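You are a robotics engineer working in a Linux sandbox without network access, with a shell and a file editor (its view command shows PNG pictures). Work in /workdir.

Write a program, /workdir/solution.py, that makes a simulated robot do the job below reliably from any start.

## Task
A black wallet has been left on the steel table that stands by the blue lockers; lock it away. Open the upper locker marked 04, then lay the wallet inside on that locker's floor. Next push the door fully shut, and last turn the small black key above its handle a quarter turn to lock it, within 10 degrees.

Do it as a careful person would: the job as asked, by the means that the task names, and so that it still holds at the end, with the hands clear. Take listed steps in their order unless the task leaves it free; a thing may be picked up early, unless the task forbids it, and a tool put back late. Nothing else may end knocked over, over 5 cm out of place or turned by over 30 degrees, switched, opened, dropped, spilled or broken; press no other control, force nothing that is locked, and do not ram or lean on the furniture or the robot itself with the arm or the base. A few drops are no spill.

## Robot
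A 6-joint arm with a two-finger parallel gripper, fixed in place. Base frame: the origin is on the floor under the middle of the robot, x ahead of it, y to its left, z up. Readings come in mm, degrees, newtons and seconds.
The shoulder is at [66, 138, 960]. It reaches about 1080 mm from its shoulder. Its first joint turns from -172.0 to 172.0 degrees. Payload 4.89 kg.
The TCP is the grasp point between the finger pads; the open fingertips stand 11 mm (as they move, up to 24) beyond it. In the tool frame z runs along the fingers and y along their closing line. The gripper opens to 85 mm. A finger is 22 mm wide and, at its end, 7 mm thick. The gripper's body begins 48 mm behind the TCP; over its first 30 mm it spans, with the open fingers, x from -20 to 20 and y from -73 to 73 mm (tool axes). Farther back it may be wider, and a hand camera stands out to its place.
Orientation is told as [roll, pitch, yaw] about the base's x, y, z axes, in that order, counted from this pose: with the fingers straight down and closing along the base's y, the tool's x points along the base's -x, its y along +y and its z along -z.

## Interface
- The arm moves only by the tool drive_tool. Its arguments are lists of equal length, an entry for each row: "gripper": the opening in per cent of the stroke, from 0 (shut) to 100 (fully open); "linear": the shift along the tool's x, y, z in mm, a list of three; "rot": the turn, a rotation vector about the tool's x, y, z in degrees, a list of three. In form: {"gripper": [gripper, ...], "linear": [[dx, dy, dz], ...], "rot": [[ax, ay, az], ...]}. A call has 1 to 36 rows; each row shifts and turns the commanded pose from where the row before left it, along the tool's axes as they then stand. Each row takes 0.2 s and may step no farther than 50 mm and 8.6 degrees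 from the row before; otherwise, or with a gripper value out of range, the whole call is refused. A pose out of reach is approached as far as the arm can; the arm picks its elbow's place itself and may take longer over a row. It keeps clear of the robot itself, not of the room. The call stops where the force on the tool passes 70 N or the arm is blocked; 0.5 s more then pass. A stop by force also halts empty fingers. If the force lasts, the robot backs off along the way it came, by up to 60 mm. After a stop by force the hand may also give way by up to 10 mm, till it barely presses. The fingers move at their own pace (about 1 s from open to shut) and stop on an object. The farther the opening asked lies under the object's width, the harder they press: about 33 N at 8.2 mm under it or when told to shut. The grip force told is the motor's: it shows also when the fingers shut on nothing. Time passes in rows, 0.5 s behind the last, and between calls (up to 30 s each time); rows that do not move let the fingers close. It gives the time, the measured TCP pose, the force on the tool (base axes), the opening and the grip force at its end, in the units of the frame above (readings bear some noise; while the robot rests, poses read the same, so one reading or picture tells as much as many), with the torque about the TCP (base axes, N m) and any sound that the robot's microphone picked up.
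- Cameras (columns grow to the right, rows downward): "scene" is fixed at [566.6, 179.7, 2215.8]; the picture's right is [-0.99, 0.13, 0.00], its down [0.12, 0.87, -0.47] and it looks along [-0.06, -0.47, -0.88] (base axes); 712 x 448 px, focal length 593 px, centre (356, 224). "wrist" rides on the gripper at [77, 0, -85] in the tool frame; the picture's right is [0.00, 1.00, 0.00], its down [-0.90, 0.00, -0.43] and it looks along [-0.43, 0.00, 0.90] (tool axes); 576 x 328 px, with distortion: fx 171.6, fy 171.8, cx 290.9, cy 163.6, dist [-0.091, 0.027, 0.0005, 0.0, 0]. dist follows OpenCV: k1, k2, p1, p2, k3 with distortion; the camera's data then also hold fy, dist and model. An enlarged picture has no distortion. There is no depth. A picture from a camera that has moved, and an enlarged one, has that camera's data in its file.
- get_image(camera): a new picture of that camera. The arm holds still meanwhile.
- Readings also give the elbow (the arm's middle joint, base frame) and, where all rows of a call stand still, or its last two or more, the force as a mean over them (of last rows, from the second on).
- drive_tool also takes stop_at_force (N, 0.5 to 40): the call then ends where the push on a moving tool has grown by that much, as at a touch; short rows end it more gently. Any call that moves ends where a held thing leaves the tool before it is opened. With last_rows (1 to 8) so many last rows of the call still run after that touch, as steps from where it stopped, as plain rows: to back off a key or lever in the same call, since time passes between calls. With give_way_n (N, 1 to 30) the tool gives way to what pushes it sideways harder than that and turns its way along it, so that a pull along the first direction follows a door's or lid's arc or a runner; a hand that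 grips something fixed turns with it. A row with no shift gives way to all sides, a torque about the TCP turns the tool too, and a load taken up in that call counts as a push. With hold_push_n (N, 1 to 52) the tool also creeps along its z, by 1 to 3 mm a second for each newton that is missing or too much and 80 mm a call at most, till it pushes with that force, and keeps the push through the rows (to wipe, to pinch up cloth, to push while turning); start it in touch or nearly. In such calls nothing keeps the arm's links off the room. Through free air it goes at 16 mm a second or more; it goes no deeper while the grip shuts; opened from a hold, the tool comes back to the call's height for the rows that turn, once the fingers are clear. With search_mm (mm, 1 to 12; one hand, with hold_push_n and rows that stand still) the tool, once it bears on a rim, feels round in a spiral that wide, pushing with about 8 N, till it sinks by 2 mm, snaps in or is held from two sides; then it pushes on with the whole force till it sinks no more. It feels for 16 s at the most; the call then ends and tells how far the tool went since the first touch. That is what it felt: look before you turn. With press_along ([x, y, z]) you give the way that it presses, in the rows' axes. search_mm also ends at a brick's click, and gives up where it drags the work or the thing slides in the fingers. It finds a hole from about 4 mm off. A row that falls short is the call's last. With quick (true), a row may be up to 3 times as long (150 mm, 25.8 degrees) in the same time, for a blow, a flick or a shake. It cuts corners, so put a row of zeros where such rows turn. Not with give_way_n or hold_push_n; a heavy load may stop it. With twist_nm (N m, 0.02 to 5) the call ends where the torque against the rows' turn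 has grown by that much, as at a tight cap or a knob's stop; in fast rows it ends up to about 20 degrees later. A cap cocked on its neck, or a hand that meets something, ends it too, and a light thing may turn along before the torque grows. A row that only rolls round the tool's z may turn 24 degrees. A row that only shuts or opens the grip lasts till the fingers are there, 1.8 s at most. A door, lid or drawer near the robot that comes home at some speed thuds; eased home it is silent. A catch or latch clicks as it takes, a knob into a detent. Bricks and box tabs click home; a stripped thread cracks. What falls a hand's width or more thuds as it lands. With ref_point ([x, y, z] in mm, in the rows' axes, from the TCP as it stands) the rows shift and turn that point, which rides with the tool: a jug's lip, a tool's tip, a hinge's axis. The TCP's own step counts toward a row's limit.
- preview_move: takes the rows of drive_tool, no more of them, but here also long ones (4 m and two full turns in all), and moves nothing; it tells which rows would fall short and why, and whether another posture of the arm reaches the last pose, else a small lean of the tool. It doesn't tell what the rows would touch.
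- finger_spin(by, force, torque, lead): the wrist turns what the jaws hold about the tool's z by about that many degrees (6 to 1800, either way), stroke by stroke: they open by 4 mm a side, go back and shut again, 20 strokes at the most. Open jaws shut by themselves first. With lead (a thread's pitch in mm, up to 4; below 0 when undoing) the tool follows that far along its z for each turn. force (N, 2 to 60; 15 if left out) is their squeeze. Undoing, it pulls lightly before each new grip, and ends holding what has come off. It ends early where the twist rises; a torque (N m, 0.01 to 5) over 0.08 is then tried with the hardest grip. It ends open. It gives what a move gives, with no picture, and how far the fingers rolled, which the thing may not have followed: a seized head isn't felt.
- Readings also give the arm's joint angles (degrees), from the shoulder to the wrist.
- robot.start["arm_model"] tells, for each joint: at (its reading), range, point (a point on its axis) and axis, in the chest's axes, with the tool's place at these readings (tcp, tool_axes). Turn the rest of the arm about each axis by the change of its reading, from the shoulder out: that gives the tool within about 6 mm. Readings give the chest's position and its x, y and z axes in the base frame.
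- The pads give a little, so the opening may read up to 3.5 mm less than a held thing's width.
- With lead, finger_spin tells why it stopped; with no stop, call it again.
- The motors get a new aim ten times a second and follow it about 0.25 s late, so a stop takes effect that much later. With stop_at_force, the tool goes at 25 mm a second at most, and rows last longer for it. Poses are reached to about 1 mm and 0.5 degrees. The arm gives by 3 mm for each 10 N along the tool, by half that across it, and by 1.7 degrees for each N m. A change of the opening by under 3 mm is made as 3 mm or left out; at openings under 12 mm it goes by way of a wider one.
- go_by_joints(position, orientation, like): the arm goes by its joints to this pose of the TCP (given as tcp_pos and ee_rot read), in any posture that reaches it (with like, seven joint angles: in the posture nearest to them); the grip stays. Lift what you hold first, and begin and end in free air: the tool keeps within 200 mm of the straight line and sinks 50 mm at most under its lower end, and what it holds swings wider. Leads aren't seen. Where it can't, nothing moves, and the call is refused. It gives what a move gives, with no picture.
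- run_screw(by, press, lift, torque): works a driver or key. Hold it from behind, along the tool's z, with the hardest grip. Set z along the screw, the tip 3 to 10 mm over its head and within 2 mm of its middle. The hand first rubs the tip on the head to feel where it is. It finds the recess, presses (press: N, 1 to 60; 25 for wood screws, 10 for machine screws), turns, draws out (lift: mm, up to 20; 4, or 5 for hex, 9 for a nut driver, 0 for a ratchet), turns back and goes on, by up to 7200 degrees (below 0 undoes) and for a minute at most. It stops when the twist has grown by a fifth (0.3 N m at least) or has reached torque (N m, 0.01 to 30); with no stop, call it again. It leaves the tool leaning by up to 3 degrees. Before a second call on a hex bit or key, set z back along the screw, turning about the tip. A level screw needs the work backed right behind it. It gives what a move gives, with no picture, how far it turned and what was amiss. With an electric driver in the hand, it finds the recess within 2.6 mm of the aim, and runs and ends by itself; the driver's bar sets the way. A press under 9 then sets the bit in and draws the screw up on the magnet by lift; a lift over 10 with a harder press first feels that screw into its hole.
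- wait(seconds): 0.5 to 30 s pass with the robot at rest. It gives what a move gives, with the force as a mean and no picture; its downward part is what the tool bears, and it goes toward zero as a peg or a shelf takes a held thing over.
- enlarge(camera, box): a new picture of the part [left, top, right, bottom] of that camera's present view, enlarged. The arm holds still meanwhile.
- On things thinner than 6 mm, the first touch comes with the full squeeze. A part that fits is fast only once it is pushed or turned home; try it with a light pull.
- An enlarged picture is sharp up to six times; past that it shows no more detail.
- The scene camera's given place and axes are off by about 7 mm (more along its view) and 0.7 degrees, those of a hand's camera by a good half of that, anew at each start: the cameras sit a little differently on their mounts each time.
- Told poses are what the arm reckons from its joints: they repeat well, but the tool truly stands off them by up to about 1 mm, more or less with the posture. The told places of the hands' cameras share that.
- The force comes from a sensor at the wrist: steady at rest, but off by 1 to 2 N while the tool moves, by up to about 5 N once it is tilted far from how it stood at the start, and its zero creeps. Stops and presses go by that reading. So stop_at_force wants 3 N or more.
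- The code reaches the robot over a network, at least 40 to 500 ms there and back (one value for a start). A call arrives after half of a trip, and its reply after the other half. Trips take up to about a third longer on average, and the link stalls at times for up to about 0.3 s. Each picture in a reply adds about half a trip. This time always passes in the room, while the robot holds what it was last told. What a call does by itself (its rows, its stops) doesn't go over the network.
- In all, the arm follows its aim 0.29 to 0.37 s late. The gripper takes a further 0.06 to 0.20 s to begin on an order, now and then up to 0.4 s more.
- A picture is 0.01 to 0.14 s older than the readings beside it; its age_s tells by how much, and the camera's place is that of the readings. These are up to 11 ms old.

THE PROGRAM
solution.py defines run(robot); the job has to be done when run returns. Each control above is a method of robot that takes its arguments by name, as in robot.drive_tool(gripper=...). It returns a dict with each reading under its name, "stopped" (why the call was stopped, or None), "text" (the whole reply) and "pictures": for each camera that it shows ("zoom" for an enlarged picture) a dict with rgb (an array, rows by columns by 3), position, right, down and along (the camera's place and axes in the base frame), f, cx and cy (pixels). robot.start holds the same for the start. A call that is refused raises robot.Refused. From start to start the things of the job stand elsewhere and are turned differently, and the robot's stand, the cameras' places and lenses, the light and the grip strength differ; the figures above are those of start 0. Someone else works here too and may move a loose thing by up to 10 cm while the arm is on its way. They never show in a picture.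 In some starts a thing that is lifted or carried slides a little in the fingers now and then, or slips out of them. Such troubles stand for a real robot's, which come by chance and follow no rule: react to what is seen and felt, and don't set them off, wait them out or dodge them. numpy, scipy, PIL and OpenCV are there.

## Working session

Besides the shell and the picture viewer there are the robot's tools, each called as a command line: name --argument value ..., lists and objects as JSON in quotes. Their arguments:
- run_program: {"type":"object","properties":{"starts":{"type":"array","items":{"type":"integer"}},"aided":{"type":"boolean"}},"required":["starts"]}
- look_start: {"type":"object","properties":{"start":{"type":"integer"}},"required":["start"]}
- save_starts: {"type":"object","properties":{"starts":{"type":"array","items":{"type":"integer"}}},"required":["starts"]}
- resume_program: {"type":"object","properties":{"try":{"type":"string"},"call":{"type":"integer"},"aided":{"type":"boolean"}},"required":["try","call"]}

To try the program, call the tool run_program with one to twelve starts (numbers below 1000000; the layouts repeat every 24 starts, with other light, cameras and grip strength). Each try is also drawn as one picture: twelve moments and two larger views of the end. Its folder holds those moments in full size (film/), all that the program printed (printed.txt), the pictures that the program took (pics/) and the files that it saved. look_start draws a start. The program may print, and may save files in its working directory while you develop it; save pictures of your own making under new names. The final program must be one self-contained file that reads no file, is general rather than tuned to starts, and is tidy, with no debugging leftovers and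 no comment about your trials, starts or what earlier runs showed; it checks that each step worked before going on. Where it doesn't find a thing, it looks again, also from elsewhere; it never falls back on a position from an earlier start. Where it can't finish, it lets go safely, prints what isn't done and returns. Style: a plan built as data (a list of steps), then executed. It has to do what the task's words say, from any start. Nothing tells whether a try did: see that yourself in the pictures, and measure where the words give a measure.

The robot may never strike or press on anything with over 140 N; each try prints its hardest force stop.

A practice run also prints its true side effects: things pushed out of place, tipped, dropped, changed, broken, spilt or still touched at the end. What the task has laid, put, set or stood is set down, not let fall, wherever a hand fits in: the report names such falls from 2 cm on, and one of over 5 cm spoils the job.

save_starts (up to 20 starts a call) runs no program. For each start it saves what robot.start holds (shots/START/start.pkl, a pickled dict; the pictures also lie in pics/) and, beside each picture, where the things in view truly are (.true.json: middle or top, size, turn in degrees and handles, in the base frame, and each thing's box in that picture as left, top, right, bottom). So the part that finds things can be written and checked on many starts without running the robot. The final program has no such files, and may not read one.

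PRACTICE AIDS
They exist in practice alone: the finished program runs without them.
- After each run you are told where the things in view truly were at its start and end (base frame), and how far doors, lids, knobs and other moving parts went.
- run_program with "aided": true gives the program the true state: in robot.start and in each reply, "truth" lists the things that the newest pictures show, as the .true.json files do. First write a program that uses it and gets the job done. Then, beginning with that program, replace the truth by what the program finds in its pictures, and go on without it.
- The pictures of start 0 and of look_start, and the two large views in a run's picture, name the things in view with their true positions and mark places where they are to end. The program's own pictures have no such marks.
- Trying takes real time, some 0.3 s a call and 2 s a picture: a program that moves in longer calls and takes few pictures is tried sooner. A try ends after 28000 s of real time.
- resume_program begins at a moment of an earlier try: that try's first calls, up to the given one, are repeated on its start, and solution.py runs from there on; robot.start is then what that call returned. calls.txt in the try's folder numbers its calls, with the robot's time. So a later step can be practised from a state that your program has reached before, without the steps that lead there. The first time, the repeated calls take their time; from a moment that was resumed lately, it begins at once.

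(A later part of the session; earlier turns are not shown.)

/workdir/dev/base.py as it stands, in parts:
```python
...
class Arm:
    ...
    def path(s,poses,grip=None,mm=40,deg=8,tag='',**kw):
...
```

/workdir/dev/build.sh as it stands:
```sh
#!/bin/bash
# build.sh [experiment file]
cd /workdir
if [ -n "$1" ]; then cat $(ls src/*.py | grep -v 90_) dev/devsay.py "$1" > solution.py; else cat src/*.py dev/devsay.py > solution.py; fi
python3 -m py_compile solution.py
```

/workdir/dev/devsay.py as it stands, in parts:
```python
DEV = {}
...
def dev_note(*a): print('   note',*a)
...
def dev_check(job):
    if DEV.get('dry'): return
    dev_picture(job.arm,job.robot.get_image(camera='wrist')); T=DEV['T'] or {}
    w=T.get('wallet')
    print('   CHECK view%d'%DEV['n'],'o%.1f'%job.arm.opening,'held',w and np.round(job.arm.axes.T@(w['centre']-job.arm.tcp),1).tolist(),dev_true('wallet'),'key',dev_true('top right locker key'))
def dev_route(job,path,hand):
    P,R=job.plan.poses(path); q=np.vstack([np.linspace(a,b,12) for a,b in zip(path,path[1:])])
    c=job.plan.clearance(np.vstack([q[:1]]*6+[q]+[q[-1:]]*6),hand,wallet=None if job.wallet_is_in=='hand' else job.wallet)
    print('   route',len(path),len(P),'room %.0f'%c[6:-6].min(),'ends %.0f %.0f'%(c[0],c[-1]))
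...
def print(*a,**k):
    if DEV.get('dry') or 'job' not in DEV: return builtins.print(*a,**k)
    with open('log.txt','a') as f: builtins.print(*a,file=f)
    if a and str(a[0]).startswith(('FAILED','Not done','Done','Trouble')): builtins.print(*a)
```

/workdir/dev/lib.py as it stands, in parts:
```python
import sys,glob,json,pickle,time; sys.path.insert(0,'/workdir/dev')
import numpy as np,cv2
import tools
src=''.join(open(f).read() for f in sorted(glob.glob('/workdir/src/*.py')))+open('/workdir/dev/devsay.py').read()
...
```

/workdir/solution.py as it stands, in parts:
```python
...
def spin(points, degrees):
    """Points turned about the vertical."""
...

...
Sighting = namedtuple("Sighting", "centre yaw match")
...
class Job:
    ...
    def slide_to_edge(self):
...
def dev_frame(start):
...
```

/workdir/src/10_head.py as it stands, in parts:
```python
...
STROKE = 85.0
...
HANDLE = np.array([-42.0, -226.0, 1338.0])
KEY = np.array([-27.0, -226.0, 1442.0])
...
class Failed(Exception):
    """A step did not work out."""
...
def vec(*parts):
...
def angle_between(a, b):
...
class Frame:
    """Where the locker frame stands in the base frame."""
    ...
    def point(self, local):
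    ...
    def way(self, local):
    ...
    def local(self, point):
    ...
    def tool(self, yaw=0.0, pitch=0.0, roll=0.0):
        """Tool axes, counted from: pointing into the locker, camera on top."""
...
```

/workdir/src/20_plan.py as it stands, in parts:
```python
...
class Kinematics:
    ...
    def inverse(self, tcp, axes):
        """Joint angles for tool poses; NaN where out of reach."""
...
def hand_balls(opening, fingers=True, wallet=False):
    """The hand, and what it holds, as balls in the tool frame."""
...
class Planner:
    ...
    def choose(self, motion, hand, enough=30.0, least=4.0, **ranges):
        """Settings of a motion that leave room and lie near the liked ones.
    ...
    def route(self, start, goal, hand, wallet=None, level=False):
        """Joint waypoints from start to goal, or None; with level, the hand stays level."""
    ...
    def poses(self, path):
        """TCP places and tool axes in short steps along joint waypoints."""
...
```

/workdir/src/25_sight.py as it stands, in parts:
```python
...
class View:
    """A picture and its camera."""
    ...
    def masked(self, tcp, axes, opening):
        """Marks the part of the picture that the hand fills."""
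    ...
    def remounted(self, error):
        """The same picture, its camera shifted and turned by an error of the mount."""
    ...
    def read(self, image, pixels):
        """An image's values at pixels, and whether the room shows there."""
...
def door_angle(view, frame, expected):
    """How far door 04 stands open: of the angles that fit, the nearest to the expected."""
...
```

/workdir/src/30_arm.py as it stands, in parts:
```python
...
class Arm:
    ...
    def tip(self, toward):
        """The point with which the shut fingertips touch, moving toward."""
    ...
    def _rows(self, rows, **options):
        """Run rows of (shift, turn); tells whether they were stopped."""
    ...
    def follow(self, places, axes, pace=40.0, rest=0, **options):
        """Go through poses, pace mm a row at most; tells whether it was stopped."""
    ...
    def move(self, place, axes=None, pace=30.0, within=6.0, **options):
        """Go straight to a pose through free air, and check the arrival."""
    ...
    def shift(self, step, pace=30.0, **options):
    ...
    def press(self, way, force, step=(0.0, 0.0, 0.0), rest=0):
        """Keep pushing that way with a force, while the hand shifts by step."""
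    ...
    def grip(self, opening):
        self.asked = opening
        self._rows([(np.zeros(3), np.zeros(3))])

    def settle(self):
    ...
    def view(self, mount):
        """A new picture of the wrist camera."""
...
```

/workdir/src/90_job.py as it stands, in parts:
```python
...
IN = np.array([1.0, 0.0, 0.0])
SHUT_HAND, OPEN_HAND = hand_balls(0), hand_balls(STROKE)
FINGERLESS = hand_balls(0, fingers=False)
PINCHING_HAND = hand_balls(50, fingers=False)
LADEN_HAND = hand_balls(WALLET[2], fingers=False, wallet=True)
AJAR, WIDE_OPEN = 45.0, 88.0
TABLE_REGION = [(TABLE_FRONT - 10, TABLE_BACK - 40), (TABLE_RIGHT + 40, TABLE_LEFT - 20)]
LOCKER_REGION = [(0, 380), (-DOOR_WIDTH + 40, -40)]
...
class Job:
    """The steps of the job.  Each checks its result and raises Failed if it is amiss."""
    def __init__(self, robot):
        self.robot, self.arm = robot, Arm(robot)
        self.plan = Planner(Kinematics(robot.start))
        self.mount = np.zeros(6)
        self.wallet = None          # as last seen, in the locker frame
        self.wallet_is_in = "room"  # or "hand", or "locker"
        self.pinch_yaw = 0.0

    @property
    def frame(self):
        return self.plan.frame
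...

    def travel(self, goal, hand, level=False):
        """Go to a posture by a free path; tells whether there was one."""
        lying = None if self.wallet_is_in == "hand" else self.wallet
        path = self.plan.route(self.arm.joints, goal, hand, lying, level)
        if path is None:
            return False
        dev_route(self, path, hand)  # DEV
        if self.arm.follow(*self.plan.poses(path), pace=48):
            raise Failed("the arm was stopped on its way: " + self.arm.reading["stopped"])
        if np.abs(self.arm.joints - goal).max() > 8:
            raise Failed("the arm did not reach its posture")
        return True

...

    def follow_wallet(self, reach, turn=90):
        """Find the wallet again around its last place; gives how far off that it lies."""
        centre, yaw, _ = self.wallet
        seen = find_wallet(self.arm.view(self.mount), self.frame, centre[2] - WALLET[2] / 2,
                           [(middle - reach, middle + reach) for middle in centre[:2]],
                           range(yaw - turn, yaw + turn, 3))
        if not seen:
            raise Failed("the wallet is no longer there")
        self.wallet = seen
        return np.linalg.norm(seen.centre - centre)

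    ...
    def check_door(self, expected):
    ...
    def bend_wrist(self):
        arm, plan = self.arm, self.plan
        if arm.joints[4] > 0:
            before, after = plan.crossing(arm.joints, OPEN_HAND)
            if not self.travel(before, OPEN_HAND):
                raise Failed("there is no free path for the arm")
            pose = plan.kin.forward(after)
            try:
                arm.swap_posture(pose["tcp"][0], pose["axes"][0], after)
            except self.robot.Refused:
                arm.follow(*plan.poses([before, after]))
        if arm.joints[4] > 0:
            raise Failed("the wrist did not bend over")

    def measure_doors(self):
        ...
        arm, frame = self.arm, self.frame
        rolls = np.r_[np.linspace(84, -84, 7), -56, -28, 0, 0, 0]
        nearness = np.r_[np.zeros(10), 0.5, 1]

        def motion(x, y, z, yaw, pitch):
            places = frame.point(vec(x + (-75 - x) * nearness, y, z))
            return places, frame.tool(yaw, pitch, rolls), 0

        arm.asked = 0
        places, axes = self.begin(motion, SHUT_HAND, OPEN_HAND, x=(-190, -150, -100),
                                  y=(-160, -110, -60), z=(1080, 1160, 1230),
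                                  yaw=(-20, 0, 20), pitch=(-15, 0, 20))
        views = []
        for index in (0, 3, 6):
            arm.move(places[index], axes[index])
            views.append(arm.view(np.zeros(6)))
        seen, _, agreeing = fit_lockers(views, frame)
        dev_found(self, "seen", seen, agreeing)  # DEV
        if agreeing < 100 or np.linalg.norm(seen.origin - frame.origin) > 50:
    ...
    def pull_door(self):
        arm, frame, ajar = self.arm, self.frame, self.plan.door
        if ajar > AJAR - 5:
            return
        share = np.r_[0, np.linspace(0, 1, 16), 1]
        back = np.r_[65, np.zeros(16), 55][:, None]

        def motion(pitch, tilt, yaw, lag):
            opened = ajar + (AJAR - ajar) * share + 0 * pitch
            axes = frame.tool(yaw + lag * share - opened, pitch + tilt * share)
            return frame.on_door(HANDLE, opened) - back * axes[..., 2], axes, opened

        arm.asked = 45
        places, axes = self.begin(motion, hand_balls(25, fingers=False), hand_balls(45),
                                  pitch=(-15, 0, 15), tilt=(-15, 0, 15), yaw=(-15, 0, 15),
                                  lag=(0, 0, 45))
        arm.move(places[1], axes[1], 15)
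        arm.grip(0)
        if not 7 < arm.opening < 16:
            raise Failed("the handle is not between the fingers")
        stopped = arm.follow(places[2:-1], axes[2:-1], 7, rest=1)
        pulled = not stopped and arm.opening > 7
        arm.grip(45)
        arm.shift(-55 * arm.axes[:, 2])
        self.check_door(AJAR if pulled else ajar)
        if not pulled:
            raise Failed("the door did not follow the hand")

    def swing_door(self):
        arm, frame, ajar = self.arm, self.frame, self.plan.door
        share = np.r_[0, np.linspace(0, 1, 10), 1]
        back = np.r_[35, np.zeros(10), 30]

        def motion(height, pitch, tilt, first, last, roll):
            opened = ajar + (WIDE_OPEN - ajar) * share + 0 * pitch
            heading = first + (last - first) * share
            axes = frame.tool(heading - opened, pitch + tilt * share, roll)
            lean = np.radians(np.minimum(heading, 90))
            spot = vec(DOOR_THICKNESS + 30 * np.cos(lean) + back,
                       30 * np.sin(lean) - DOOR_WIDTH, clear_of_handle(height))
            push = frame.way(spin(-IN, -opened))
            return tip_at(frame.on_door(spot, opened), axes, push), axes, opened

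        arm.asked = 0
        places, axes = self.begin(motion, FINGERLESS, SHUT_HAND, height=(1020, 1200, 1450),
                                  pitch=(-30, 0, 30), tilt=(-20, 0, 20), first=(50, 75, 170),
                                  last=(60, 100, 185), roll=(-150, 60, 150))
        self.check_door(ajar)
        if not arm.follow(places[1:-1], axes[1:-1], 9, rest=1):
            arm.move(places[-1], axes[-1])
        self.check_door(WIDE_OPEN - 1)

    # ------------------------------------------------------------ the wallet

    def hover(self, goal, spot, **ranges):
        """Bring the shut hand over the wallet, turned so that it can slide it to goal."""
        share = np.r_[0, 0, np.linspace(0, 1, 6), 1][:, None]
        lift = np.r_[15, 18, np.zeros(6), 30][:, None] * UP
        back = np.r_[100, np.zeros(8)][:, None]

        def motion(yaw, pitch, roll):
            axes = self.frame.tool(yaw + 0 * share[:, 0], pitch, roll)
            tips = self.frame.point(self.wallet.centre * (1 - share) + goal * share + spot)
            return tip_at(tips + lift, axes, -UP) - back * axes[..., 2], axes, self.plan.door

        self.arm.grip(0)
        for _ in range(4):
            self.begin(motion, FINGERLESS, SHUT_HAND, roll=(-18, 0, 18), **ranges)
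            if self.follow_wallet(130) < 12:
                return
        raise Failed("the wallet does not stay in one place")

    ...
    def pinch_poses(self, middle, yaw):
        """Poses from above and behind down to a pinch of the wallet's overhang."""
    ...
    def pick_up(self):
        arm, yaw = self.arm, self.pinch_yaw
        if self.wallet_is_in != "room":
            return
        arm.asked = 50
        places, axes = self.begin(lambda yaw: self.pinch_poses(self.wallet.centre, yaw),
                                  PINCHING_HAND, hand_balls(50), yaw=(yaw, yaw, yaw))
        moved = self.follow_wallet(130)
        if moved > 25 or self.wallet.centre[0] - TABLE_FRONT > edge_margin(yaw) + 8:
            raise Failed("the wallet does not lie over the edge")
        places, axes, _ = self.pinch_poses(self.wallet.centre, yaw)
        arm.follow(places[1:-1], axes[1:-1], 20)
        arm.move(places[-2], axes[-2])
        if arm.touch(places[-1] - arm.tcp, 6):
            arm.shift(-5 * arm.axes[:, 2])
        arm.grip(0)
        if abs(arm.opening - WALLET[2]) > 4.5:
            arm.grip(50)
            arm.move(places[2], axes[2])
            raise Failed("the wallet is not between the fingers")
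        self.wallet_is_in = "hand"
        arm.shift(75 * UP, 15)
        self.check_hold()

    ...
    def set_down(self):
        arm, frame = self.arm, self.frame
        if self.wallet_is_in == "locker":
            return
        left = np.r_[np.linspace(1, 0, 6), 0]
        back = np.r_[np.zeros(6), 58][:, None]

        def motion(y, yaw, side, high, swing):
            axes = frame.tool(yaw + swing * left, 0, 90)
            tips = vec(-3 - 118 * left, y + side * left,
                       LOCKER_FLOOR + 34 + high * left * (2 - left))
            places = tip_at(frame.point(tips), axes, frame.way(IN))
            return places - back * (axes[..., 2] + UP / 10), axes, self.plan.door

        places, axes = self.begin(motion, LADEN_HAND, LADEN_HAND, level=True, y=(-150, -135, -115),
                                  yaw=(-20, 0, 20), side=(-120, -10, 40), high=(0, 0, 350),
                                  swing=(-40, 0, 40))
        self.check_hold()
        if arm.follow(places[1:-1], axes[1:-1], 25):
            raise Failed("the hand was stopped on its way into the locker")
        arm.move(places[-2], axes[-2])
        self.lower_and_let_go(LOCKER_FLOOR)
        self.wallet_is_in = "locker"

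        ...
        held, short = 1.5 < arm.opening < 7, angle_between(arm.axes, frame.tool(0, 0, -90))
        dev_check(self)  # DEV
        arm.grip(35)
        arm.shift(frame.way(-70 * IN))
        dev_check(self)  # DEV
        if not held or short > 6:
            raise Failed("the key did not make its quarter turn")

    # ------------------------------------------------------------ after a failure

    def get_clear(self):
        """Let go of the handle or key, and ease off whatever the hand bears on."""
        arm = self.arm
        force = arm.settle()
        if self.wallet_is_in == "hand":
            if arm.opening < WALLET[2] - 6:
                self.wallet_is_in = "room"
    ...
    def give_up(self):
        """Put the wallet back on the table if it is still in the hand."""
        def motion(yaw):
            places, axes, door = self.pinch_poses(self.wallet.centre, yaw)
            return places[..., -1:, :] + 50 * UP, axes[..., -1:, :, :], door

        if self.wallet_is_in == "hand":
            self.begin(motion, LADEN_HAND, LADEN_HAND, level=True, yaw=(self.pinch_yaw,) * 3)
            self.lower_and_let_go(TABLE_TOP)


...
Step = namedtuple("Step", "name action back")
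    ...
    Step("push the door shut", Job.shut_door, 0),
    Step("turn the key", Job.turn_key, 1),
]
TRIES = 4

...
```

```bash
cd /workdir; grep -h "note gap" runs/015_*/log.txt | awk '{printf "%.1f ",$3}'; echo; cat > /tmp/t.py <<'EOF'
import sys; sys.path.insert(0,'/workdir/dev')
import lib
from lib import *
S={}
def dd(angles,cover,expected,n): S.update(a=angles,c=np.array(cover),n=n)
lib.dev_door=dd
for run in sorted(glob.glob('/workdir/runs/01[345]_*')):
    fs=sorted(glob.glob(run+'/view*.pkl')); out=[]
    if len(fs)<20: continue
    for f,exp in zip(fs[3:6]+fs[-3:],(45,45,87,87,0,0)):
        d=pickle.load(open(f,'rb')); v=View(d['pic']).remounted(d['mount']).masked(d['tcp'],d['axes'],d['opening'])
        e=door_angle(v,Frame(*d['frame']),exp); a,c,n=S['a'],S['c'],S['n']
        far=np.abs(a-exp)>8; need=((c[far]-c[exp])/n/np.abs(a[far]-exp)).max()
        out.append('%3d %6.2f'%(e,need/0.0015))
    print(run[-9:].rjust(10),' | '.join(out))
EOF
python3 /tmp/t.py
```

```text
0.2 -1.2 0.1 0.5 0.6 0.1 -0.3 0.4 0.3 0.3 
 13_start0  45   0.06 |  45  -0.19 |  85  -0.84 |  87   0.45 |   0  -2.48 |   0  -2.82
 13_start2  45   0.04 |  45  -0.27 |  85  -0.79 |  87   0.34 |   0  -2.26 |   0  -2.75
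 13_start7  45   0.01 |  45  -1.24 |  87  -2.45 |  87   0.38 |   0  -2.35 |   0  -2.97
 14_start1  45   0.01 |  45  -0.47 |  87  -0.61 |  87   0.30 |   0  -2.39 |   0  -2.78
 4_start20  45   0.04 |  45  -0.23 |  86  -0.83 |  87   0.43 |   0  -2.61 |   0  -3.03
 14_start3  45   0.02 |  45  -0.97 |  87  -1.67 |  87   0.39 |   0  -2.46 |   0  -3.01
 14_start5  45  -0.03 |  45  -0.57 |  87  -1.00 |  87   0.33 |   0  -2.25 |   0  -2.83
 14_start6  45   0.03 |  45  -0.53 |  88  -0.61 |  87   0.33 |   0  -2.49 |   0  -2.91
 14_start9  45   0.13 |  45  -0.14 |  85  -0.82 |  87   0.40 |   0  -2.31 |   0  -2.80
 _start100  45   0.06 |  45  -0.20 |  85  -0.83 |  87   0.36 |   0  -2.40 |   0  -2.93
 _start104  45  -0.11 |  45  -0.58 |  89  -0.37 |  87   0.37 |   0  -2.40 |   0  -2.91
 _start107  45  -0.01 |  45  -0.30 |  86  -0.96 |  87   0.36 |   0  -2.30 |   0  -2.96
 _start108  45   0.06 |  45  -0.31 |  87  -0.61 |  87   0.39 |   0  -2.35 |   0  -2.90
 _start109  45   0.03 |  45  -0.42 |  87  -1.02 |  87   0.38 |   0  -2.31 |   0  -2.88
 _start111  45  -0.01 |  45  -0.28 |  87  -1.00 |  87   0.39 |   0  -2.35 |   0  -2.83
 _start112  45   0.01 |  45  -0.22 |  86  -1.02 |  87   0.33 |   0  -2.36 |   0  -2.88
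 _start113  45   0.01 |  45  -0.28 |  87  -0.98 |  87   0.33 |   0  -2.39 |   0  -2.89
 _start117  45   0.07 |  45  -0.15 |  85  -0.84 |  87   0.43 |   0  -2.36 |   0  -2.82
 5_start97  45  -0.12 |  45  -0.47 |  87  -0.35 |  87   0.32 |   0  -2.39 |   0  -2.96
```

```bash
cd /workdir; cp src/90_job.py dev/job_old.txt; python3 - <<'EOF'
p='src/90_job.py'; s=open(p).read()
def rep(a,b,n=1):
    global s
    assert s.count(a)==n,(a,s.count(a)); s=s.replace(a,b)
a=s.index('    def travel(self'); b=s.index('    def follow_wallet')
s=s[:a]+'''    def travel(self, goal):
        """Go to a posture by a free path; tells whether there was one."""
        arm, plan = self.arm, self.plan
        if self.wallet_is_in == "hand":
            path = plan.route(arm.joints, goal, LADEN_HAND, level=True)
        else:
            path = plan.route(arm.joints, goal, hand_balls(arm.asked), self.wallet)
        if path is None:
            return False
        dev_route(self, path, LADEN_HAND if self.wallet_is_in == "hand" else hand_balls(arm.asked))  # DEV
        if arm.follow(*plan.poses(path), pace=48):
            raise Failed("the arm was stopped on its way: " + arm.reading["stopped"])
        if np.abs(arm.joints - goal).max() > 8:
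            raise Failed("the arm did not reach its posture")
        return True

    def begin(self, motion, hand, **ranges):
        """Choose a motion's settings and bring the hand to its first pose."""
        for _ in range(5):
            places, axes, _ = self.plan.choose(motion, hand, **ranges)
            if self.travel(self.plan.kin.inverse(places[0], axes[0])):
                self.arm.move(places[0], axes[0])
                return places, axes
            ranges = {name: (low, self.plan.random.uniform(low, high), high)
                      for name, (low, _, high) in ranges.items()}
        raise Failed("there is no free path for the arm")

    def look_from(self, **ranges):
        """A picture past the open fingers, from a pose within these ranges."""
        def motion(x, y, z, yaw, pitch):
            return self.frame.point(vec(x, y, z)), self.frame.tool(yaw, pitch), self.plan.door

        self.begin(motion, OPEN_HAND, **ranges)
        self.arm.grip(STROKE)
        return self.arm.view(self.mount)

'''+s[b:]
rep("if not self.travel(before, OPEN_HAND):","if not self.travel(before):")
rep('''        arm.asked = 0
        places, axes = self.begin(motion, SHUT_HAND, OPEN_HAND, x=(-190, -150, -100),
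''','''        arm.grip(0)
        places, axes = self.begin(motion, SHUT_HAND, x=(-190, -150, -100),
''')
rep('''        arm.asked = 45
        places, axes = self.begin(motion, hand_balls(25, fingers=False), hand_balls(45),
                                  pitch=(-15, 0, 15), tilt=(-15, 0, 15), yaw=(-15, 0, 15),
                                  lag=(0, 0, 45))
''','''        arm.grip(45)
        places, axes = self.begin(motion, hand_balls(25, fingers=False), pitch=(-15, 0, 15),
                                  tilt=(-15, 0, 15), yaw=(-15, 0, 15), lag=(0, 0, 45))
''')
rep('''        arm.asked = 0
        places, axes = self.begin(motion, FINGERLESS, SHUT_HAND, height''','''        arm.grip(0)
        places, axes = self.begin(motion, FINGERLESS, height''')
rep("self.begin(motion, FINGERLESS, SHUT_HAND, roll","self.begin(motion, FINGERLESS, roll")
rep('''        arm.asked = 50
        places, axes = self.begin(lambda yaw: self.pinch_poses(self.wallet.centre, yaw),
                                  PINCHING_HAND, hand_balls(50), yaw=(yaw, yaw, yaw))
''','''        arm.grip(50)
        self.begin(lambda yaw: self.pinch_poses(self.wallet.centre, yaw), PINCHING_HAND,
                   yaw=(yaw, yaw, yaw))
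''')
rep('''        places, axes = self.begin(motion, LADEN_HAND, LADEN_HAND, level=True, y=(-150, -135, -115),
                                  yaw=(-20, 0, 20), side=(-120, -10, 40), high=(0, 0, 350),
                                  swing=(-40, 0, 40))
''','''        places, axes = self.begin(motion, LADEN_HAND, y=(-150, -135, -115), yaw=(-20, 0, 20),
                                  side=(-120, -10, 40), high=(0, 0, 350), swing=(-40, 0, 40))
''')
rep("self.begin(motion, LADEN_HAND, LADEN_HAND, level=True, yaw=","self.begin(motion, LADEN_HAND, yaw=")
a=s.index('        arm.grip(0)\n        places, axes = self.begin(motion, FINGERLESS, SHUT_HAND, height=(1000'); b=s.index('    # ------------------------------------------------------------ after a failure')
s=s[:a]+'''        arm.grip(0)
        places, axes = self.begin(motion, FINGERLESS, height=(1000, 1180, 1450),
                                  pitch=(-35, 0, 35), end_pitch=(-25, 0, 25), first=(20, 65, 88),
                                  last=(-25, 0, 20), roll=(-150, 0, 150))
        if not arm.follow(places[1:-3], axes[1:-3], 9):
            arm.follow([places[-3], places[-2] + inward * 6], axes[-3:-1], 2, stop_at_force=12)
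        for force in (15, 30, 48):
            arm.press(inward, force, rest=5)
            gap = -frame.local(arm.tip(inward))[0]
            dev_note("gap", gap)  # DEV
            if not 2 < gap < 30:
                break
        arm.shift(inward * (min(gap, 0) - 50))
        if gap < -5:
            self.check_door(ajar)
            raise Failed("the fingertips missed the door")
        self.plan.door = np.degrees(gap / -HANDLE[1]) if gap > 2 else 0.0
        if gap > 2:
            raise Failed(f"the door stays {gap:.0f} mm open")

    def turn_key(self):
        arm, frame = self.arm, self.frame
        rolls = np.r_[self.key_roll, np.linspace(self.key_roll, LOCKED - 2, 24), LOCKED - 2]
        back = np.r_[60, np.full(24, 9), 75][:, None]

        def motion(yaw):
            return frame.point(KEY - back * IN + 0 * yaw[..., None]), frame.tool(yaw, 0, rolls), 0

        arm.grip(35)
        places, axes = self.begin(motion, hand_balls(35, fingers=False), yaw=(0, 0, 0))
        arm.move(places[1], axes[1], 10, within=1.5)
        arm.grip(0)
        if not 1.5 < arm.opening < 7:
            raise Failed("the key is not between the fingers")
        arm.follow(places[2:-1], axes[2:-1], rest=1, twist_nm=1.5)
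        if 1.5 < arm.opening < 7:
            self.key_roll = max(-angle_between(arm.axes, frame.tool()), LOCKED)
        dev_check(self)  # DEV
        arm.grip(35)
        arm.shift(places[-1] - places[-2])
        if self.key_roll > LOCKED + 5:
            raise Failed("the key did not make its quarter turn")

    def stand_back(self):
        def motion(x, y, z):
            places = self.frame.point(vec(x, y, z))
            return places, np.broadcast_to(self.frame.tool(0, 0, LOCKED), places.shape + (3,)), 0

        self.begin(motion, hand_balls(35), x=(-190, -180, -130), y=(-280, -226, -170),
                   z=(1380, 1442, 1480))
        self.check_door(0)

'''+s[b:]
rep('''        arm, frame, ajar = self.arm, self.frame, self.plan.door
        share = np.r_[0, np.linspace(0, 1, 14), 1]
        back = np.r_[35, np.zeros(14), 50]
        lean = ajar / WIDE_OPEN
''','''        arm, frame, ajar = self.arm, self.frame, self.plan.door
        share = np.r_[0, np.linspace(0, 1, 14), 1]
        back = np.r_[35, np.zeros(14), 50]
        lean, inward = ajar / WIDE_OPEN, frame.way(IN)
''')
rep("AJAR, WIDE_OPEN = 45.0, 88.0\n","AJAR, WIDE_OPEN = 45.0, 88.0    # the door's angles\nLOCKED = -90.0                  # the hand's roll on the turned key\n")
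rep("        self.pinch_yaw = 0.0\n\n","        self.pinch_yaw = 0.0\n        self.key_roll = 0.0\n\n")
rep('''    Step("turn the key", Job.turn_key, 1),
''','''    Step("turn the key", Job.turn_key, 1),
    Step("draw the hand back", Job.stand_back, 0),
''')
open(p,'w').write(s)
p='src/30_arm.py'; s=open(p).read()
rep('''        self.asked = opening
        self._rows([(np.zeros(3), np.zeros(3))])
''','''        if opening != self.asked:
            self.asked = opening
            self._rows([(np.zeros(3), np.zeros(3))])
''')
open(p,'w').write(s)
EOF
bash dev/build.sh; (timeout 560 python3 dev/dry.py q 3 0 1 2 3 4 5 6 > /tmp/a.txt 2>&1 &  timeout 560 python3 dev/dry.py q 3 7 9 12 16 17 20 21 > /tmp/b.txt 2>&1; wait); cat /tmp/a.txt /tmp/b.txt | cut -c1-150; tail -n 12 /tmp/dry1.txt | cut -c1-120
```

```text
===== 0 13s 594 rows [ 119. -699.] []
===== 1 24s 677 rows [ 229. -621.] []
===== 2 14s 612 rows [ 182. -612.] []
===== 3 17s 627 rows [  96. -740.] []
===== 4 14s 607 rows [  84. -532.] []
===== 5 14s 584 rows [ -30. -587.] []
===== 6 20s 697 rows [ 242. -475.] []
===== 7 18s 617 rows [ 120. -648.] []
===== 9 13s 597 rows [ 103. -623.] []
===== 12 12s 609 rows [  99. -660.] []
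===== 16 14s 597 rows [ -30. -519.] []
===== 17 16s 608 rows [  96. -587.] []
===== 20 14s 595 rows [ 190. -641.] []
===== 21 13s 621 rows [ 137. -606.] []
  0.0 p[-88.0, -227.1, 1442.0] e[-0.4, -0.0, -0.0] F[0.0, 0.0, 0.0] T[0.0, 0.0, 0.0] o35.0/0 q[-31, -27, 86, -31, -59, 0
  0.0 p[-37.0, -227.4, 1442.0] e[-0.4, -0.0, -0.0] F[0.0, 0.0, 0.0] T[0.0, 0.0, 0.0] o35.0/0 q[-23, -20, 82, -28, -67, 0
  0.0 p[-37.0, -227.4, 1442.0] e[-0.4, -0.0, -0.0] F[0.0, 0.0, 0.0] T[0.0, 0.0, 0.0] o4.0/0 q[-23, -20, 82, -28, -67, 0]
  0.0 p[-37.0, -227.4, 1442.0] e[-0.4, -0.0, -92.0] F[0.0, 0.0, 0.0] T[0.0, 0.0, 0.0] o4.0/0 q[-23, -20, 82, -28, -67, -
  0.0 p[-37.0, -227.4, 1442.0] e[-0.4, -0.0, -92.0] F[0.0, 0.0, 0.0] T[0.0, 0.0, 0.0] o35.0/0 q[-23, -20, 82, -28, -67, 
  0.0 p[-103.0, -227.0, 1442.0] e[-0.4, -0.0, -92.0] F[0.0, 0.0, 0.0] T[0.0, 0.0, 0.0] o35.0/0 q[-34, -30, 87, -33, -56,
## draw the hand back
   choose x=-164 y=-175 z=1444 room 31 reach q [-26.0, -36.0, 88.0, -38.0, -64.0, -90.0]
   route 2 3 room 28 ends 28 31
  0.0 p[-164.9, -175.6, 1444.2] e[-0.4, -0.0, -90.0] F[0.0, 0.0, 0.0] T[0.0, 0.0, 0.0] o35.0/0 q[-26, -36, 88, -38, -64,
  0.0 p[-164.9, -175.6, 1444.2] e[-0.4, -0.0, -90.0] F[0.0, 0.0, 0.0] T[0.0, 0.0, 0.0] o35.0/0 q[-26, -36, 88, -38, -64,
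Done: the wallet is locked in locker 04.
```

```bash
cd /workdir; cp solution.py /tmp/sol_reach.py; cat > dev/reach.py <<'EOF'
import sys,io,contextlib,pickle,json,numpy as np
G={}; exec(compile(open('/tmp/sol_reach.py').read(),'s','exec'),G); globals().update({k:v for k,v in G.items() if k!='print' and k!='__name__'})
rooms=[]
G['dev_choice']=lambda pl,settings,room,*a: rooms.append(room)
class Stop(Exception): pass
for n in map(int,sys.argv[1:]):
    start=pickle.load(open(f'/workdir/shots/{n}/start.pkl','rb')); things=json.load(open(f'/workdir/shots/{n}/pics/000_scene.true.json'))['things']
    start['truth']=things; F=dev_frame(start); F=Frame(*F.origin[:2],45*round(F.yaw/45))
    w=F.local(np.array([t for t in things if t['name']=='wallet'][0]['centre'],float))
    R=type('R',(),dict(start=start))(); job=Job(R); job.plan.frame=F; job.plan.door=87
    job.arm.asked=0
    def stop(*a): raise Stop
    job.travel=stop; out=[]
    for a in range(0,360,45):
        c=w+spin([100,0,0],a); c[0]=np.clip(c[0],-40,285)
        job.wallet_on_table=lambda: Sighting(c,0,1); rooms.clear()
        try: job.slide_to_edge()
        except (Stop,Failed): pass
        out.append('%4.0f'%min(rooms))
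    print(n,w[:2].round(),*out,flush=True)
EOF
nohup python3 dev/reach.py $(seq 0 23) > /tmp/reach.txt 2>&1 &
```

```text
(no output)
```

run_program --starts '[121,122,126,128,130,132,134,138,139,142,143,124]'

```text
start 121: the program ran to its end; ended at 301 s after 144 calls; force stops 0; side effects: none; picture: runs/019_start121/film.png
truly, at the start (base frame, mm): top right locker door middle [588.0, 139.0, 1357.0], turned to 0.0 degrees (shut 0.0, open 105.0); wallet middle [751.0, -388.0, 889.0], turned 12.0 degrees; top right locker key middle [584.0, 42.0, 1437.0], turned to 0.0 degrees (shut 90.0, open 0.0); top left locker door middle [588.0, 439.0, 1357.0], turned to 0.0 degrees (shut 0.0, open 105.0)
truly, at the end (base frame, mm): top right locker door middle [588.0, 139.0, 1357.0], turned to 0.0 degrees (shut 0.0, open 105.0); top right locker key middle [584.0, 36.0, 1442.0], turned to 90.0 degrees (shut 90.0, open 0.0); top left locker key middle [584.0, 342.0, 1437.0], turned to 0.0 degrees (shut 90.0, open 0.0); top left locker door middle [588.0, 439.0, 1357.0], turned to 0.0 degrees (shut 0.0, open 105.0)
truly, parts that move: top right locker door turns from 0 (shut) to 105 (open) degrees: 0 at the start, 0 to 86.6 on the way, 0 at the end; top right locker key turns from 90 (shut) to 0 (open) degrees: 0 at the start, 0 to 90 on the way, 90 at the end; top left locker door turns from 0 (shut) to 105 (open) degrees: 0 at the start, 0 to 0 on the way, 0 at the end; top left locker key turns from 90 (shut) to 0 (open) degrees: 0 at the start, 0 to 0 on the way, 0 at the end; spotting table spray button slides from 0 (shut) to 4 (open) mm: -0 at the start, -0 to -0 on the way, -0 at the end; bottom right locker key turns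 from 90 (shut) to 0 (open) degrees: 0 at the start, 0 to 0 on the way, 0 at the end; bottom left locker key turns from 90 (shut) to 0 (open) degrees: 0 at the start, 0 to 0 on the way, 0 at the end
Done: the wallet is locked in locker 04.

start 122: the program ran to its end; ended at 219 s after 113 calls; force stops 0; side effects: none; picture: runs/019_start122/film.png
truly, at the start (base frame, mm): top right locker door middle [688.0, 339.0, 1357.0], turned to 0.0 degrees (shut 0.0, open 105.0); wallet middle [900.0, -111.0, 889.0], turned 87.0 degrees; top right locker key middle [684.0, 242.0, 1437.0], turned to 0.0 degrees (shut 90.0, open 0.0)
truly, at the end (base frame, mm): top right locker door middle [552.0, 453.0, 1357.0], turned to 86.8 degrees (shut 0.0, open 105.0); wallet middle [900.0, -111.0, 889.0], turned 87.0 degrees; top right locker key middle [455.0, 451.0, 1437.0], turned to 0.0 degrees (shut 90.0, open 0.0)
truly, parts that move: top right locker door turns from 0 (shut) to 105 (open) degrees: 0 at the start, 0 to 86.8 on the way, 86.8 at the end; top right locker key turns from 90 (shut) to 0 (open) degrees: 0 at the start, 0 to 0 on the way, 0 at the end; top left locker key turns from 90 (shut) to 0 (open) degrees: 0 at the start, 0 to 0 on the way, 0 at the end; top left locker door turns from 0 (shut) to 105 (open) degrees: 0 at the start, 0 to 0 on the way, 0 at the end; spotting table spray button slides from 0 (shut) to 4 (open) mm: -0 at the start, -0 to -0 on the way, -0 at the end
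Trouble with 'slide the wallet over the table's edge': the wallet is no longer there.
Trouble with 'slide the wallet over the table's edge': the wallet is no longer there.
Trouble with 'slide the wallet over the table's edge': the wallet is no longer there.
Trouble with 'slide the wallet over the table's edge': the wallet is no longer there.
Not done: slide the wallet over the table's edge; pick up the wallet; set the wallet on the locker's floor; slide the wallet in; push the door shut; turn the key; draw the hand back.

start 126: the program ran to its end; ended at 231 s after 115 calls; force stops 0; side effects: none; picture: runs/019_start126/film.png
truly, at the start (base frame, mm): top right locker door middle [588.0, 39.0, 1357.0], turned to 0.0 degrees (shut 0.0, open 105.0); wallet middle [755.0, -357.0, 889.0], turned 150.0 degrees; top right locker key middle [584.0, -58.0, 1437.0], turned to 0.0 degrees (shut 90.0, open 0.0); top left locker door middle [588.0, 339.0, 1357.0], turned to 0.0 degrees (shut 0.0, open 105.0)
truly, at the end (base frame, mm): top right locker door middle [452.0, 153.0, 1357.0], turned to 86.7 degrees (shut 0.0, open 105.0); wallet middle [754.0, -357.0, 889.0], turned 150.0 degrees; top right locker key middle [355.0, 151.0, 1437.0], turned to 0.0 degrees (shut 90.0, open 0.0)
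truly, parts that move: top right locker door turns from 0 (shut) to 105 (open) degrees: 0 at the start, 0 to 86.7 on the way, 86.7 at the end; top right locker key turns from 90 (shut) to 0 (open) degrees: 0 at the start, 0 to 0 on the way, 0 at the end; top left locker door turns from 0 (shut) to 105 (open) degrees: 0 at the start, 0 to 0 on the way, 0 at the end; top left locker key turns from 90 (shut) to 0 (open) degrees: 0 at the start, 0 to 0 on the way, 0 at the end
Trouble with 'slide the wallet over the table's edge': the wallet is no longer there.
Trouble with 'slide the wallet over the table's edge': the wallet is no longer there.
Trouble with 'slide the wallet over the table's edge': the wallet is no longer there.
Trouble with 'slide the wallet over the table's edge': the wallet is no longer there.
Not done: slide the wallet over the table's edge; pick up the wallet; set the wallet on the locker's floor; slide the wallet in; push the door shut; turn the key; draw the hand back.

start 128: the program ran to its end; ended at 224 s after 115 calls; force stops 0; side effects: none; picture: runs/019_start128/film.png
truly, at the start (base frame, mm): top right locker door middle [588.0, 39.0, 1357.0], turned to 0.0 degrees (shut 0.0, open 105.0); wallet middle [768.0, -408.0, 889.0], turned 89.0 degrees; top right locker key middle [584.0, -58.0, 1437.0], turned to 0.0 degrees (shut 90.0, open 0.0); top left locker door middle [588.0, 339.0, 1357.0], turned to 0.0 degrees (shut 0.0, open 105.0)
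truly, at the end (base frame, mm): top right locker door middle [452.0, 153.0, 1357.0], turned to 86.7 degrees (shut 0.0, open 105.0); wallet middle [767.0, -408.0, 889.0], turned 89.0 degrees; top right locker key middle [355.0, 151.0, 1437.0], turned to 0.0 degrees (shut 90.0, open 0.0)
truly, parts that move: top right locker door turns from 0 (shut) to 105 (open) degrees: 0 at the start, 0 to 86.7 on the way, 86.7 at the end; top right locker key turns from 90 (shut) to 0 (open) degrees: 0 at the start, 0 to 0 on the way, 0 at the end; top left locker door turns from 0 (shut) to 105 (open) degrees: 0 at the start, 0 to 0 on the way, 0 at the end; top left locker key turns from 90 (shut) to 0 (open) degrees: 0 at the start, 0 to 0 on the way, 0 at the end; spotting table spray button slides from 0 (shut) to 4 (open) mm: -0 at the start, -0 to -0 on the way, -0 at the end
Trouble with 'slide the wallet over the table's edge': the wallet is no longer there.
Trouble with 'slide the wallet over the table's edge': the wallet is no longer there.
Trouble with 'slide the wallet over the table's edge': the wallet is no longer there.
Trouble with 'slide the wallet over the table's edge': the wallet is no longer there.
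Not done: slide the wallet over the table's edge; pick up the wallet; set the wallet on the locker's floor; slide the wallet in; push the door shut; turn the key; draw the hand back.

start 130: the program ran to its end; ended at 287 s after 144 calls; force stops 0; side effects: none; picture: runs/019_start130/film.png
truly, at the start (base frame, mm): top right locker door middle [656.0, -317.0, 1357.0], turned to 0.0 degrees (shut 0.0, open 105.0); wallet middle [323.0, -742.0, 889.0], turned -94.0 degrees; top right locker key middle [584.0, -383.0, 1437.0], turned to 0.0 degrees (shut 90.0, open 0.0); top left locker door middle [868.0, -105.0, 1357.0], turned to 0.0 degrees (shut 0.0, open 105.0); top left locker key middle [796.0, -171.0, 1437.0], turned to 0.0 degrees (shut 90.0, open 0.0)
truly, at the end (base frame, mm): top right locker door middle [656.0, -317.0, 1357.0], turned to 0.0 degrees (shut 0.0, open 105.0); top right locker key middle [580.0, -387.0, 1442.0], turned to 90.0 degrees (shut 90.0, open 0.0); top left locker key middle [796.0, -171.0, 1437.0], turned to 0.0 degrees (shut 90.0, open 0.0); top left locker door middle [868.0, -105.0, 1357.0], turned to 0.0 degrees (shut 0.0, open 105.0)
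truly, parts that move: top right locker door turns from 0 (shut) to 105 (open) degrees: 0 at the start, 0 to 86.8 on the way, 0 at the end; top right locker key turns from 90 (shut) to 0 (open) degrees: 0 at the start, 0 to 90 on the way, 90 at the end; top left locker door turns from 0 (shut) to 105 (open) degrees: 0 at the start, 0 to 0 on the way, 0 at the end; top left locker key turns from 90 (shut) to 0 (open) degrees: 0 at the start, 0 to 0 on the way, 0 at the end; spotting table spray button slides from 0 (shut) to 4 (open) mm: -0 at the start, -0 to -0 on the way, -0 at the end; bottom right locker key turns from 90 (shut) to 0 (open) degrees: 0 at the start, 0 to 0 on the way, 0 at the end; bottom left locker key turns from 90 (shut) to 0 (open) degrees: 0 at the start, 0 to 0 on the way, 0 at the end
Done: the wallet is locked in locker 04.

start 132: the program ran to its end; ended at 199 s after 113 calls; force stops 0; side effects: none; picture: runs/019_start132/film.png
truly, at the start (base frame, mm): top right locker door middle [688.0, 239.0, 1357.0], turned to 0.0 degrees (shut 0.0, open 105.0); wallet middle [775.0, -258.0, 889.0], turned -147.0 degrees; top right locker key middle [684.0, 142.0, 1437.0], turned to 0.0 degrees (shut 90.0, open 0.0); top left locker key middle [684.0, 442.0, 1437.0], turned to 0.0 degrees (shut 90.0, open 0.0)
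truly, at the end (base frame, mm): top right locker door middle [552.0, 353.0, 1357.0], turned to 86.7 degrees (shut 0.0, open 105.0); wallet middle [775.0, -258.0, 889.0], turned -147.0 degrees; top right locker key middle [455.0, 351.0, 1437.0], turned to 0.0 degrees (shut 90.0, open 0.0); spotting table spray button middle [710.0, -600.0, 886.0], slid to -0.0 (shut 0.0, open 4.0)
truly, parts that move: top right locker door turns from 0 (shut) to 105 (open) degrees: 0 at the start, 0 to 86.7 on the way, 86.7 at the end; top right locker key turns from 90 (shut) to 0 (open) degrees: 0 at the start, 0 to 0 on the way, 0 at the end; top left locker key turns from 90 (shut) to 0 (open) degrees: 0 at the start, 0 to 0 on the way, 0 at the end; top left locker door turns from 0 (shut) to 105 (open) degrees: 0 at the start, 0 to 0 on the way, 0 at the end; spotting table spray button slides from 0 (shut) to 4 (open) mm: -0 at the start, -0 to -0 on the way, -0 at the end
Trouble with 'slide the wallet over the table's edge': the wallet is no longer there.
Trouble with 'slide the wallet over the table's edge': the wallet is no longer there.
Trouble with 'slide the wallet over the table's edge': the wallet is no longer there.
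Trouble with 'slide the wallet over the table's edge': the wallet is no longer there.
Not done: slide the wallet over the table's edge; pick up the wallet; set the wallet on the locker's floor; slide the wallet in; push the door shut; turn the key; draw the hand back.

start 134: the program ran to its end; ended at 296 s after 141 calls; force stops 0; side effects: none; picture: runs/019_start134/film.png
truly, at the start (base frame, mm): top right locker door middle [620.0, -352.0, 1357.0], turned to 0.0 degrees (shut 0.0, open 105.0); wallet middle [272.0, -698.0, 889.0], turned -106.0 degrees; top right locker key middle [549.0, -419.0, 1437.0], turned to 0.0 degrees (shut 90.0, open 0.0); top left locker door middle [832.0, -140.0, 1357.0], turned to 0.0 degrees (shut 0.0, open 105.0); top left locker key middle [761.0, -206.0, 1437.0], turned to 0.0 degrees (shut 90.0, open 0.0)
truly, at the end (base frame, mm): top right locker door middle [620.0, -352.0, 1357.0], turned to 0.0 degrees (shut 0.0, open 105.0); top right locker key middle [545.0, -423.0, 1442.0], turned to 90.0 degrees (shut 90.0, open 0.0); top left locker key middle [761.0, -206.0, 1437.0], turned to 0.0 degrees (shut 90.0, open 0.0); top left locker door middle [832.0, -140.0, 1357.0], turned to 0.0 degrees (shut 0.0, open 105.0)
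truly, parts that move: top right locker door turns from 0 (shut) to 105 (open) degrees: 0 at the start, 0 to 86.7 on the way, 0 at the end; top right locker key turns from 90 (shut) to 0 (open) degrees: 0 at the start, 0 to 90 on the way, 90 at the end; top left locker door turns from 0 (shut) to 105 (open) degrees: 0 at the start, 0 to 0 on the way, 0 at the end; top left locker key turns from 90 (shut) to 0 (open) degrees: 0 at the start, 0 to 0 on the way, 0 at the end; spotting table spray button slides from 0 (shut) to 4 (open) mm: -0 at the start, -0 to -0 on the way, -0 at the end; bottom right locker key turns from 90 (shut) to 0 (open) degrees: 0 at the start, 0 to 0 on the way, 0 at the end; bottom left locker key turns from 90 (shut) to 0 (open) degrees: 0 at the start, 0 to 0 on the way, 0 at the end
Done: the wallet is locked in locker 04.

start 138: the program ran to its end; ended at 273 s after 146 calls; force stops 0; side effects: none; picture: runs/019_start138/film.png
truly, at the start (base frame, mm): top right locker door middle [656.0, -317.0, 1357.0], turned to 0.0 degrees (shut 0.0, open 105.0); wallet middle [256.0, -762.0, 889.0], turned -81.0 degrees; top right locker key middle [584.0, -383.0, 1437.0], turned to 0.0 degrees (shut 90.0, open 0.0); top left locker door middle [868.0, -105.0, 1357.0], turned to 0.0 degrees (shut 0.0, open 105.0); top left locker key middle [796.0, -171.0, 1437.0], turned to 0.0 degrees (shut 90.0, open 0.0)
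truly, at the end (base frame, mm): top right locker door middle [656.0, -317.0, 1357.0], turned to 0.0 degrees (shut 0.0, open 105.0); top right locker key middle [580.0, -387.0, 1442.0], turned to 90.0 degrees (shut 90.0, open 0.0); top left locker key middle [796.0, -171.0, 1437.0], turned to 0.0 degrees (shut 90.0, open 0.0); top left locker door middle [868.0, -105.0, 1357.0], turned to 0.0 degrees (shut 0.0, open 105.0)
truly, parts that move: top right locker door turns from 0 (shut) to 105 (open) degrees: 0 at the start, 0 to 87.1 on the way, 0 at the end; top right locker key turns from 90 (shut) to 0 (open) degrees: 0 at the start, 0 to 90 on the way, 90 at the end; top left locker door turns from 0 (shut) to 105 (open) degrees: 0 at the start, 0 to 0 on the way, 0 at the end; top left locker key turns from 90 (shut) to 0 (open) degrees: 0 at the start, 0 to 0 on the way, 0 at the end; spotting table spray button slides from 0 (shut) to 4 (open) mm: -0 at the start, -0 to -0 on the way, -0 at the end; bottom right locker key turns from 90 (shut) to 0 (open) degrees: 0 at the start, 0 to 0 on the way, 0 at the end; bottom left locker key turns from 90 (shut) to 0 (open) degrees: 0 at the start, 0 to 0 on the way, 0 at the end
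Done: the wallet is locked in locker 04.

start 139: the program ran to its end; ended at 233 s after 113 calls; force stops 0; side effects: none; picture: runs/019_start139/film.png
truly, at the start (base frame, mm): top right locker door middle [620.0, -352.0, 1357.0], turned to 0.0 degrees (shut 0.0, open 105.0); wallet middle [290.0, -873.0, 889.0], turned 39.0 degrees; top right locker key middle [549.0, -419.0, 1437.0], turned to 0.0 degrees (shut 90.0, open 0.0); top left locker door middle [832.0, -140.0, 1357.0], turned to 0.0 degrees (shut 0.0, open 105.0); top left locker key middle [761.0, -206.0, 1437.0], turned to 0.0 degrees (shut 90.0, open 0.0)
truly, at the end (base frame, mm): top right locker door middle [605.0, -175.0, 1357.0], turned to 87.2 degrees (shut 0.0, open 105.0); wallet middle [290.0, -873.0, 889.0], turned 39.0 degrees; top right locker key middle [536.0, -107.0, 1437.0], turned to 0.0 degrees (shut 90.0, open 0.0); spotting table spray button middle [42.0, -962.0, 886.0], slid to -0.0 (shut 0.0, open 4.0)
truly, parts that move: top right locker door turns from 0 (shut) to 105 (open) degrees: 0 at the start, 0 to 87.2 on the way, 87.2 at the end; top right locker key turns from 90 (shut) to 0 (open) degrees: 0 at the start, 0 to 0 on the way, 0 at the end; top left locker door turns from 0 (shut) to 105 (open) degrees: 0 at the start, 0 to 0 on the way, 0 at the end; top left locker key turns from 90 (shut) to 0 (open) degrees: 0 at the start, 0 to 0 on the way, 0 at the end; spotting table spray button slides from 0 (shut) to 4 (open) mm: -0 at the start, -0 to -0 on the way, -0 at the end
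Trouble with 'slide the wallet over the table's edge': the wallet is no longer there.
Trouble with 'slide the wallet over the table's edge': the wallet is no longer there.
Trouble with 'slide the wallet over the table's edge': the wallet is no longer there.
Trouble with 'slide the wallet over the table's edge': the wallet is no longer there.
Not done: slide the wallet over the table's edge; pick up the wallet; set the wallet on the locker's floor; slide the wallet in; push the door shut; turn the key; draw the hand back.

start 142: the program ran to its end; ended at 275 s after 146 calls; force stops 0; side effects: none; picture: runs/019_start142/film.png
truly, at the start (base frame, mm): top right locker door middle [691.0, -282.0, 1357.0], turned to 0.0 degrees (shut 0.0, open 105.0); wallet middle [339.0, -750.0, 889.0], turned -99.0 degrees; top right locker key middle [619.0, -348.0, 1437.0], turned to 0.0 degrees (shut 90.0, open 0.0)
truly, at the end (base frame, mm): top right locker door middle [691.0, -282.0, 1357.0], turned to 0.0 degrees (shut 0.0, open 105.0); top right locker key middle [615.0, -352.0, 1442.0], turned to 90.0 degrees (shut 90.0, open 0.0); top left locker key middle [832.0, -136.0, 1437.0], turned to 0.0 degrees (shut 90.0, open 0.0); top left locker door middle [903.0, -70.0, 1357.0], turned to 0.0 degrees (shut 0.0, open 105.0)
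truly, parts that move: top right locker door turns from 0 (shut) to 105 (open) degrees: 0 at the start, 0 to 86.9 on the way, 0 at the end; top right locker key turns from 90 (shut) to 0 (open) degrees: 0 at the start, 0 to 90 on the way, 90 at the end; top left locker key turns from 90 (shut) to 0 (open) degrees: 0 at the start, 0 to 0 on the way, 0 at the end; top left locker door turns from 0 (shut) to 105 (open) degrees: 0 at the start, 0 to 0 on the way, 0 at the end; spotting table spray button slides from 0 (shut) to 4 (open) mm: -0 at the start, -0 to -0 on the way, -0 at the end; bottom right locker key turns from 90 (shut) to 0 (open) degrees: 0 at the start, 0 to 0 on the way, 0 at the end; bottom left locker key turns from 90 (shut) to 0 (open) degrees: 0 at the start, 0 to 0 on the way, 0 at the end
Done: the wallet is locked in locker 04.

start 143: the program ran to its end; ended at 245 s after 116 calls; force stops 0; side effects: none; picture: runs/019_start143/film.png
truly, at the start (base frame, mm): top right locker door middle [656.0, -317.0, 1357.0], turned to 0.0 degrees (shut 0.0, open 105.0); wallet middle [363.0, -651.0, 889.0], turned -178.0 degrees; top right locker key middle [584.0, -383.0, 1437.0], turned to 0.0 degrees (shut 90.0, open 0.0); top left locker door middle [868.0, -105.0, 1357.0], turned to 0.0 degrees (shut 0.0, open 105.0)
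truly, at the end (base frame, mm): top right locker door middle [656.0, -317.0, 1357.0], turned to 0.0 degrees (shut 0.0, open 105.0); top right locker key middle [580.0, -387.0, 1442.0], turned to 90.0 degrees (shut 90.0, open 0.0); top left locker key middle [796.0, -171.0, 1437.0], turned to 0.0 degrees (shut 90.0, open 0.0); top left locker door middle [868.0, -105.0, 1357.0], turned to 0.0 degrees (shut 0.0, open 105.0)
truly, parts that move: top right locker door turns from 0 (shut) to 105 (open) degrees: 0 at the start, 0 to 87 on the way, 0 at the end; top right locker key turns from 90 (shut) to 0 (open) degrees: 0 at the start, 0 to 90 on the way, 90 at the end; top left locker door turns from 0 (shut) to 105 (open) degrees: 0 at the start, 0 to 0 on the way, 0 at the end; top left locker key turns from 90 (shut) to 0 (open) degrees: 0 at the start, 0 to 0 on the way, 0 at the end; spotting table spray button slides from 0 (shut) to 4 (open) mm: -0 at the start, -0 to -0 on the way, -0 at the end; bottom right locker key turns from 90 (shut) to 0 (open) degrees: 0 at the start, 0 to 0 on the way, 0 at the end; bottom left locker key turns from 90 (shut) to 0 (open) degrees: 0 at the start, 0 to 0 on the way, 0 at the end
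Done: the wallet is locked in locker 04.

start 124: the program ran to its end; ended at 323 s after 144 calls; force stops 0; side effects: none; picture: runs/019_start124/film.png
truly, at the start (base frame, mm): top right locker door middle [656.0, -317.0, 1357.0], turned to 0.0 degrees (shut 0.0, open 105.0); wallet middle [423.0, -714.0, 889.0], turned -42.0 degrees; top right locker key middle [584.0, -383.0, 1437.0], turned to 0.0 degrees (shut 90.0, open 0.0); top left locker door middle [868.0, -105.0, 1357.0], turned to 0.0 degrees (shut 0.0, open 105.0); top left locker key middle [796.0, -171.0, 1437.0], turned to 0.0 degrees (shut 90.0, open 0.0)
truly, at the end (base frame, mm): top right locker door middle [656.0, -317.0, 1357.0], turned to 0.0 degrees (shut 0.0, open 105.0); top right locker key middle [580.0, -387.0, 1442.0], turned to 90.0 degrees (shut 90.0, open 0.0); top left locker key middle [796.0, -171.0, 1437.0], turned to 0.0 degrees (shut 90.0, open 0.0); top left locker door middle [868.0, -105.0, 1357.0], turned to 0.0 degrees (shut 0.0, open 105.0)
truly, parts that move: top right locker door turns from 0 (shut) to 105 (open) degrees: 0 at the start, 0 to 86.9 on the way, 0 at the end; top right locker key turns from 90 (shut) to 0 (open) degrees: 0 at the start, 0 to 90 on the way, 90 at the end; top left locker door turns from 0 (shut) to 105 (open) degrees: 0 at the start, 0 to 0 on the way, 0 at the end; top left locker key turns from 90 (shut) to 0 (open) degrees: 0 at the start, 0 to 0 on the way, 0 at the end; spotting table spray button slides from 0 (shut) to 4 (open) mm: -0 at the start, -0 to -0 on the way, -0 at the end; bottom right locker key turns from 90 (shut) to 0 (open) degrees: 0 at the start, 0 to 0 on the way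, 0 at the end; bottom left locker key turns from 90 (shut) to 0 (open) degrees: 0 at the start, 0 to 0 on the way, 0 at the end
Done: the wallet is locked in locker 04.
```

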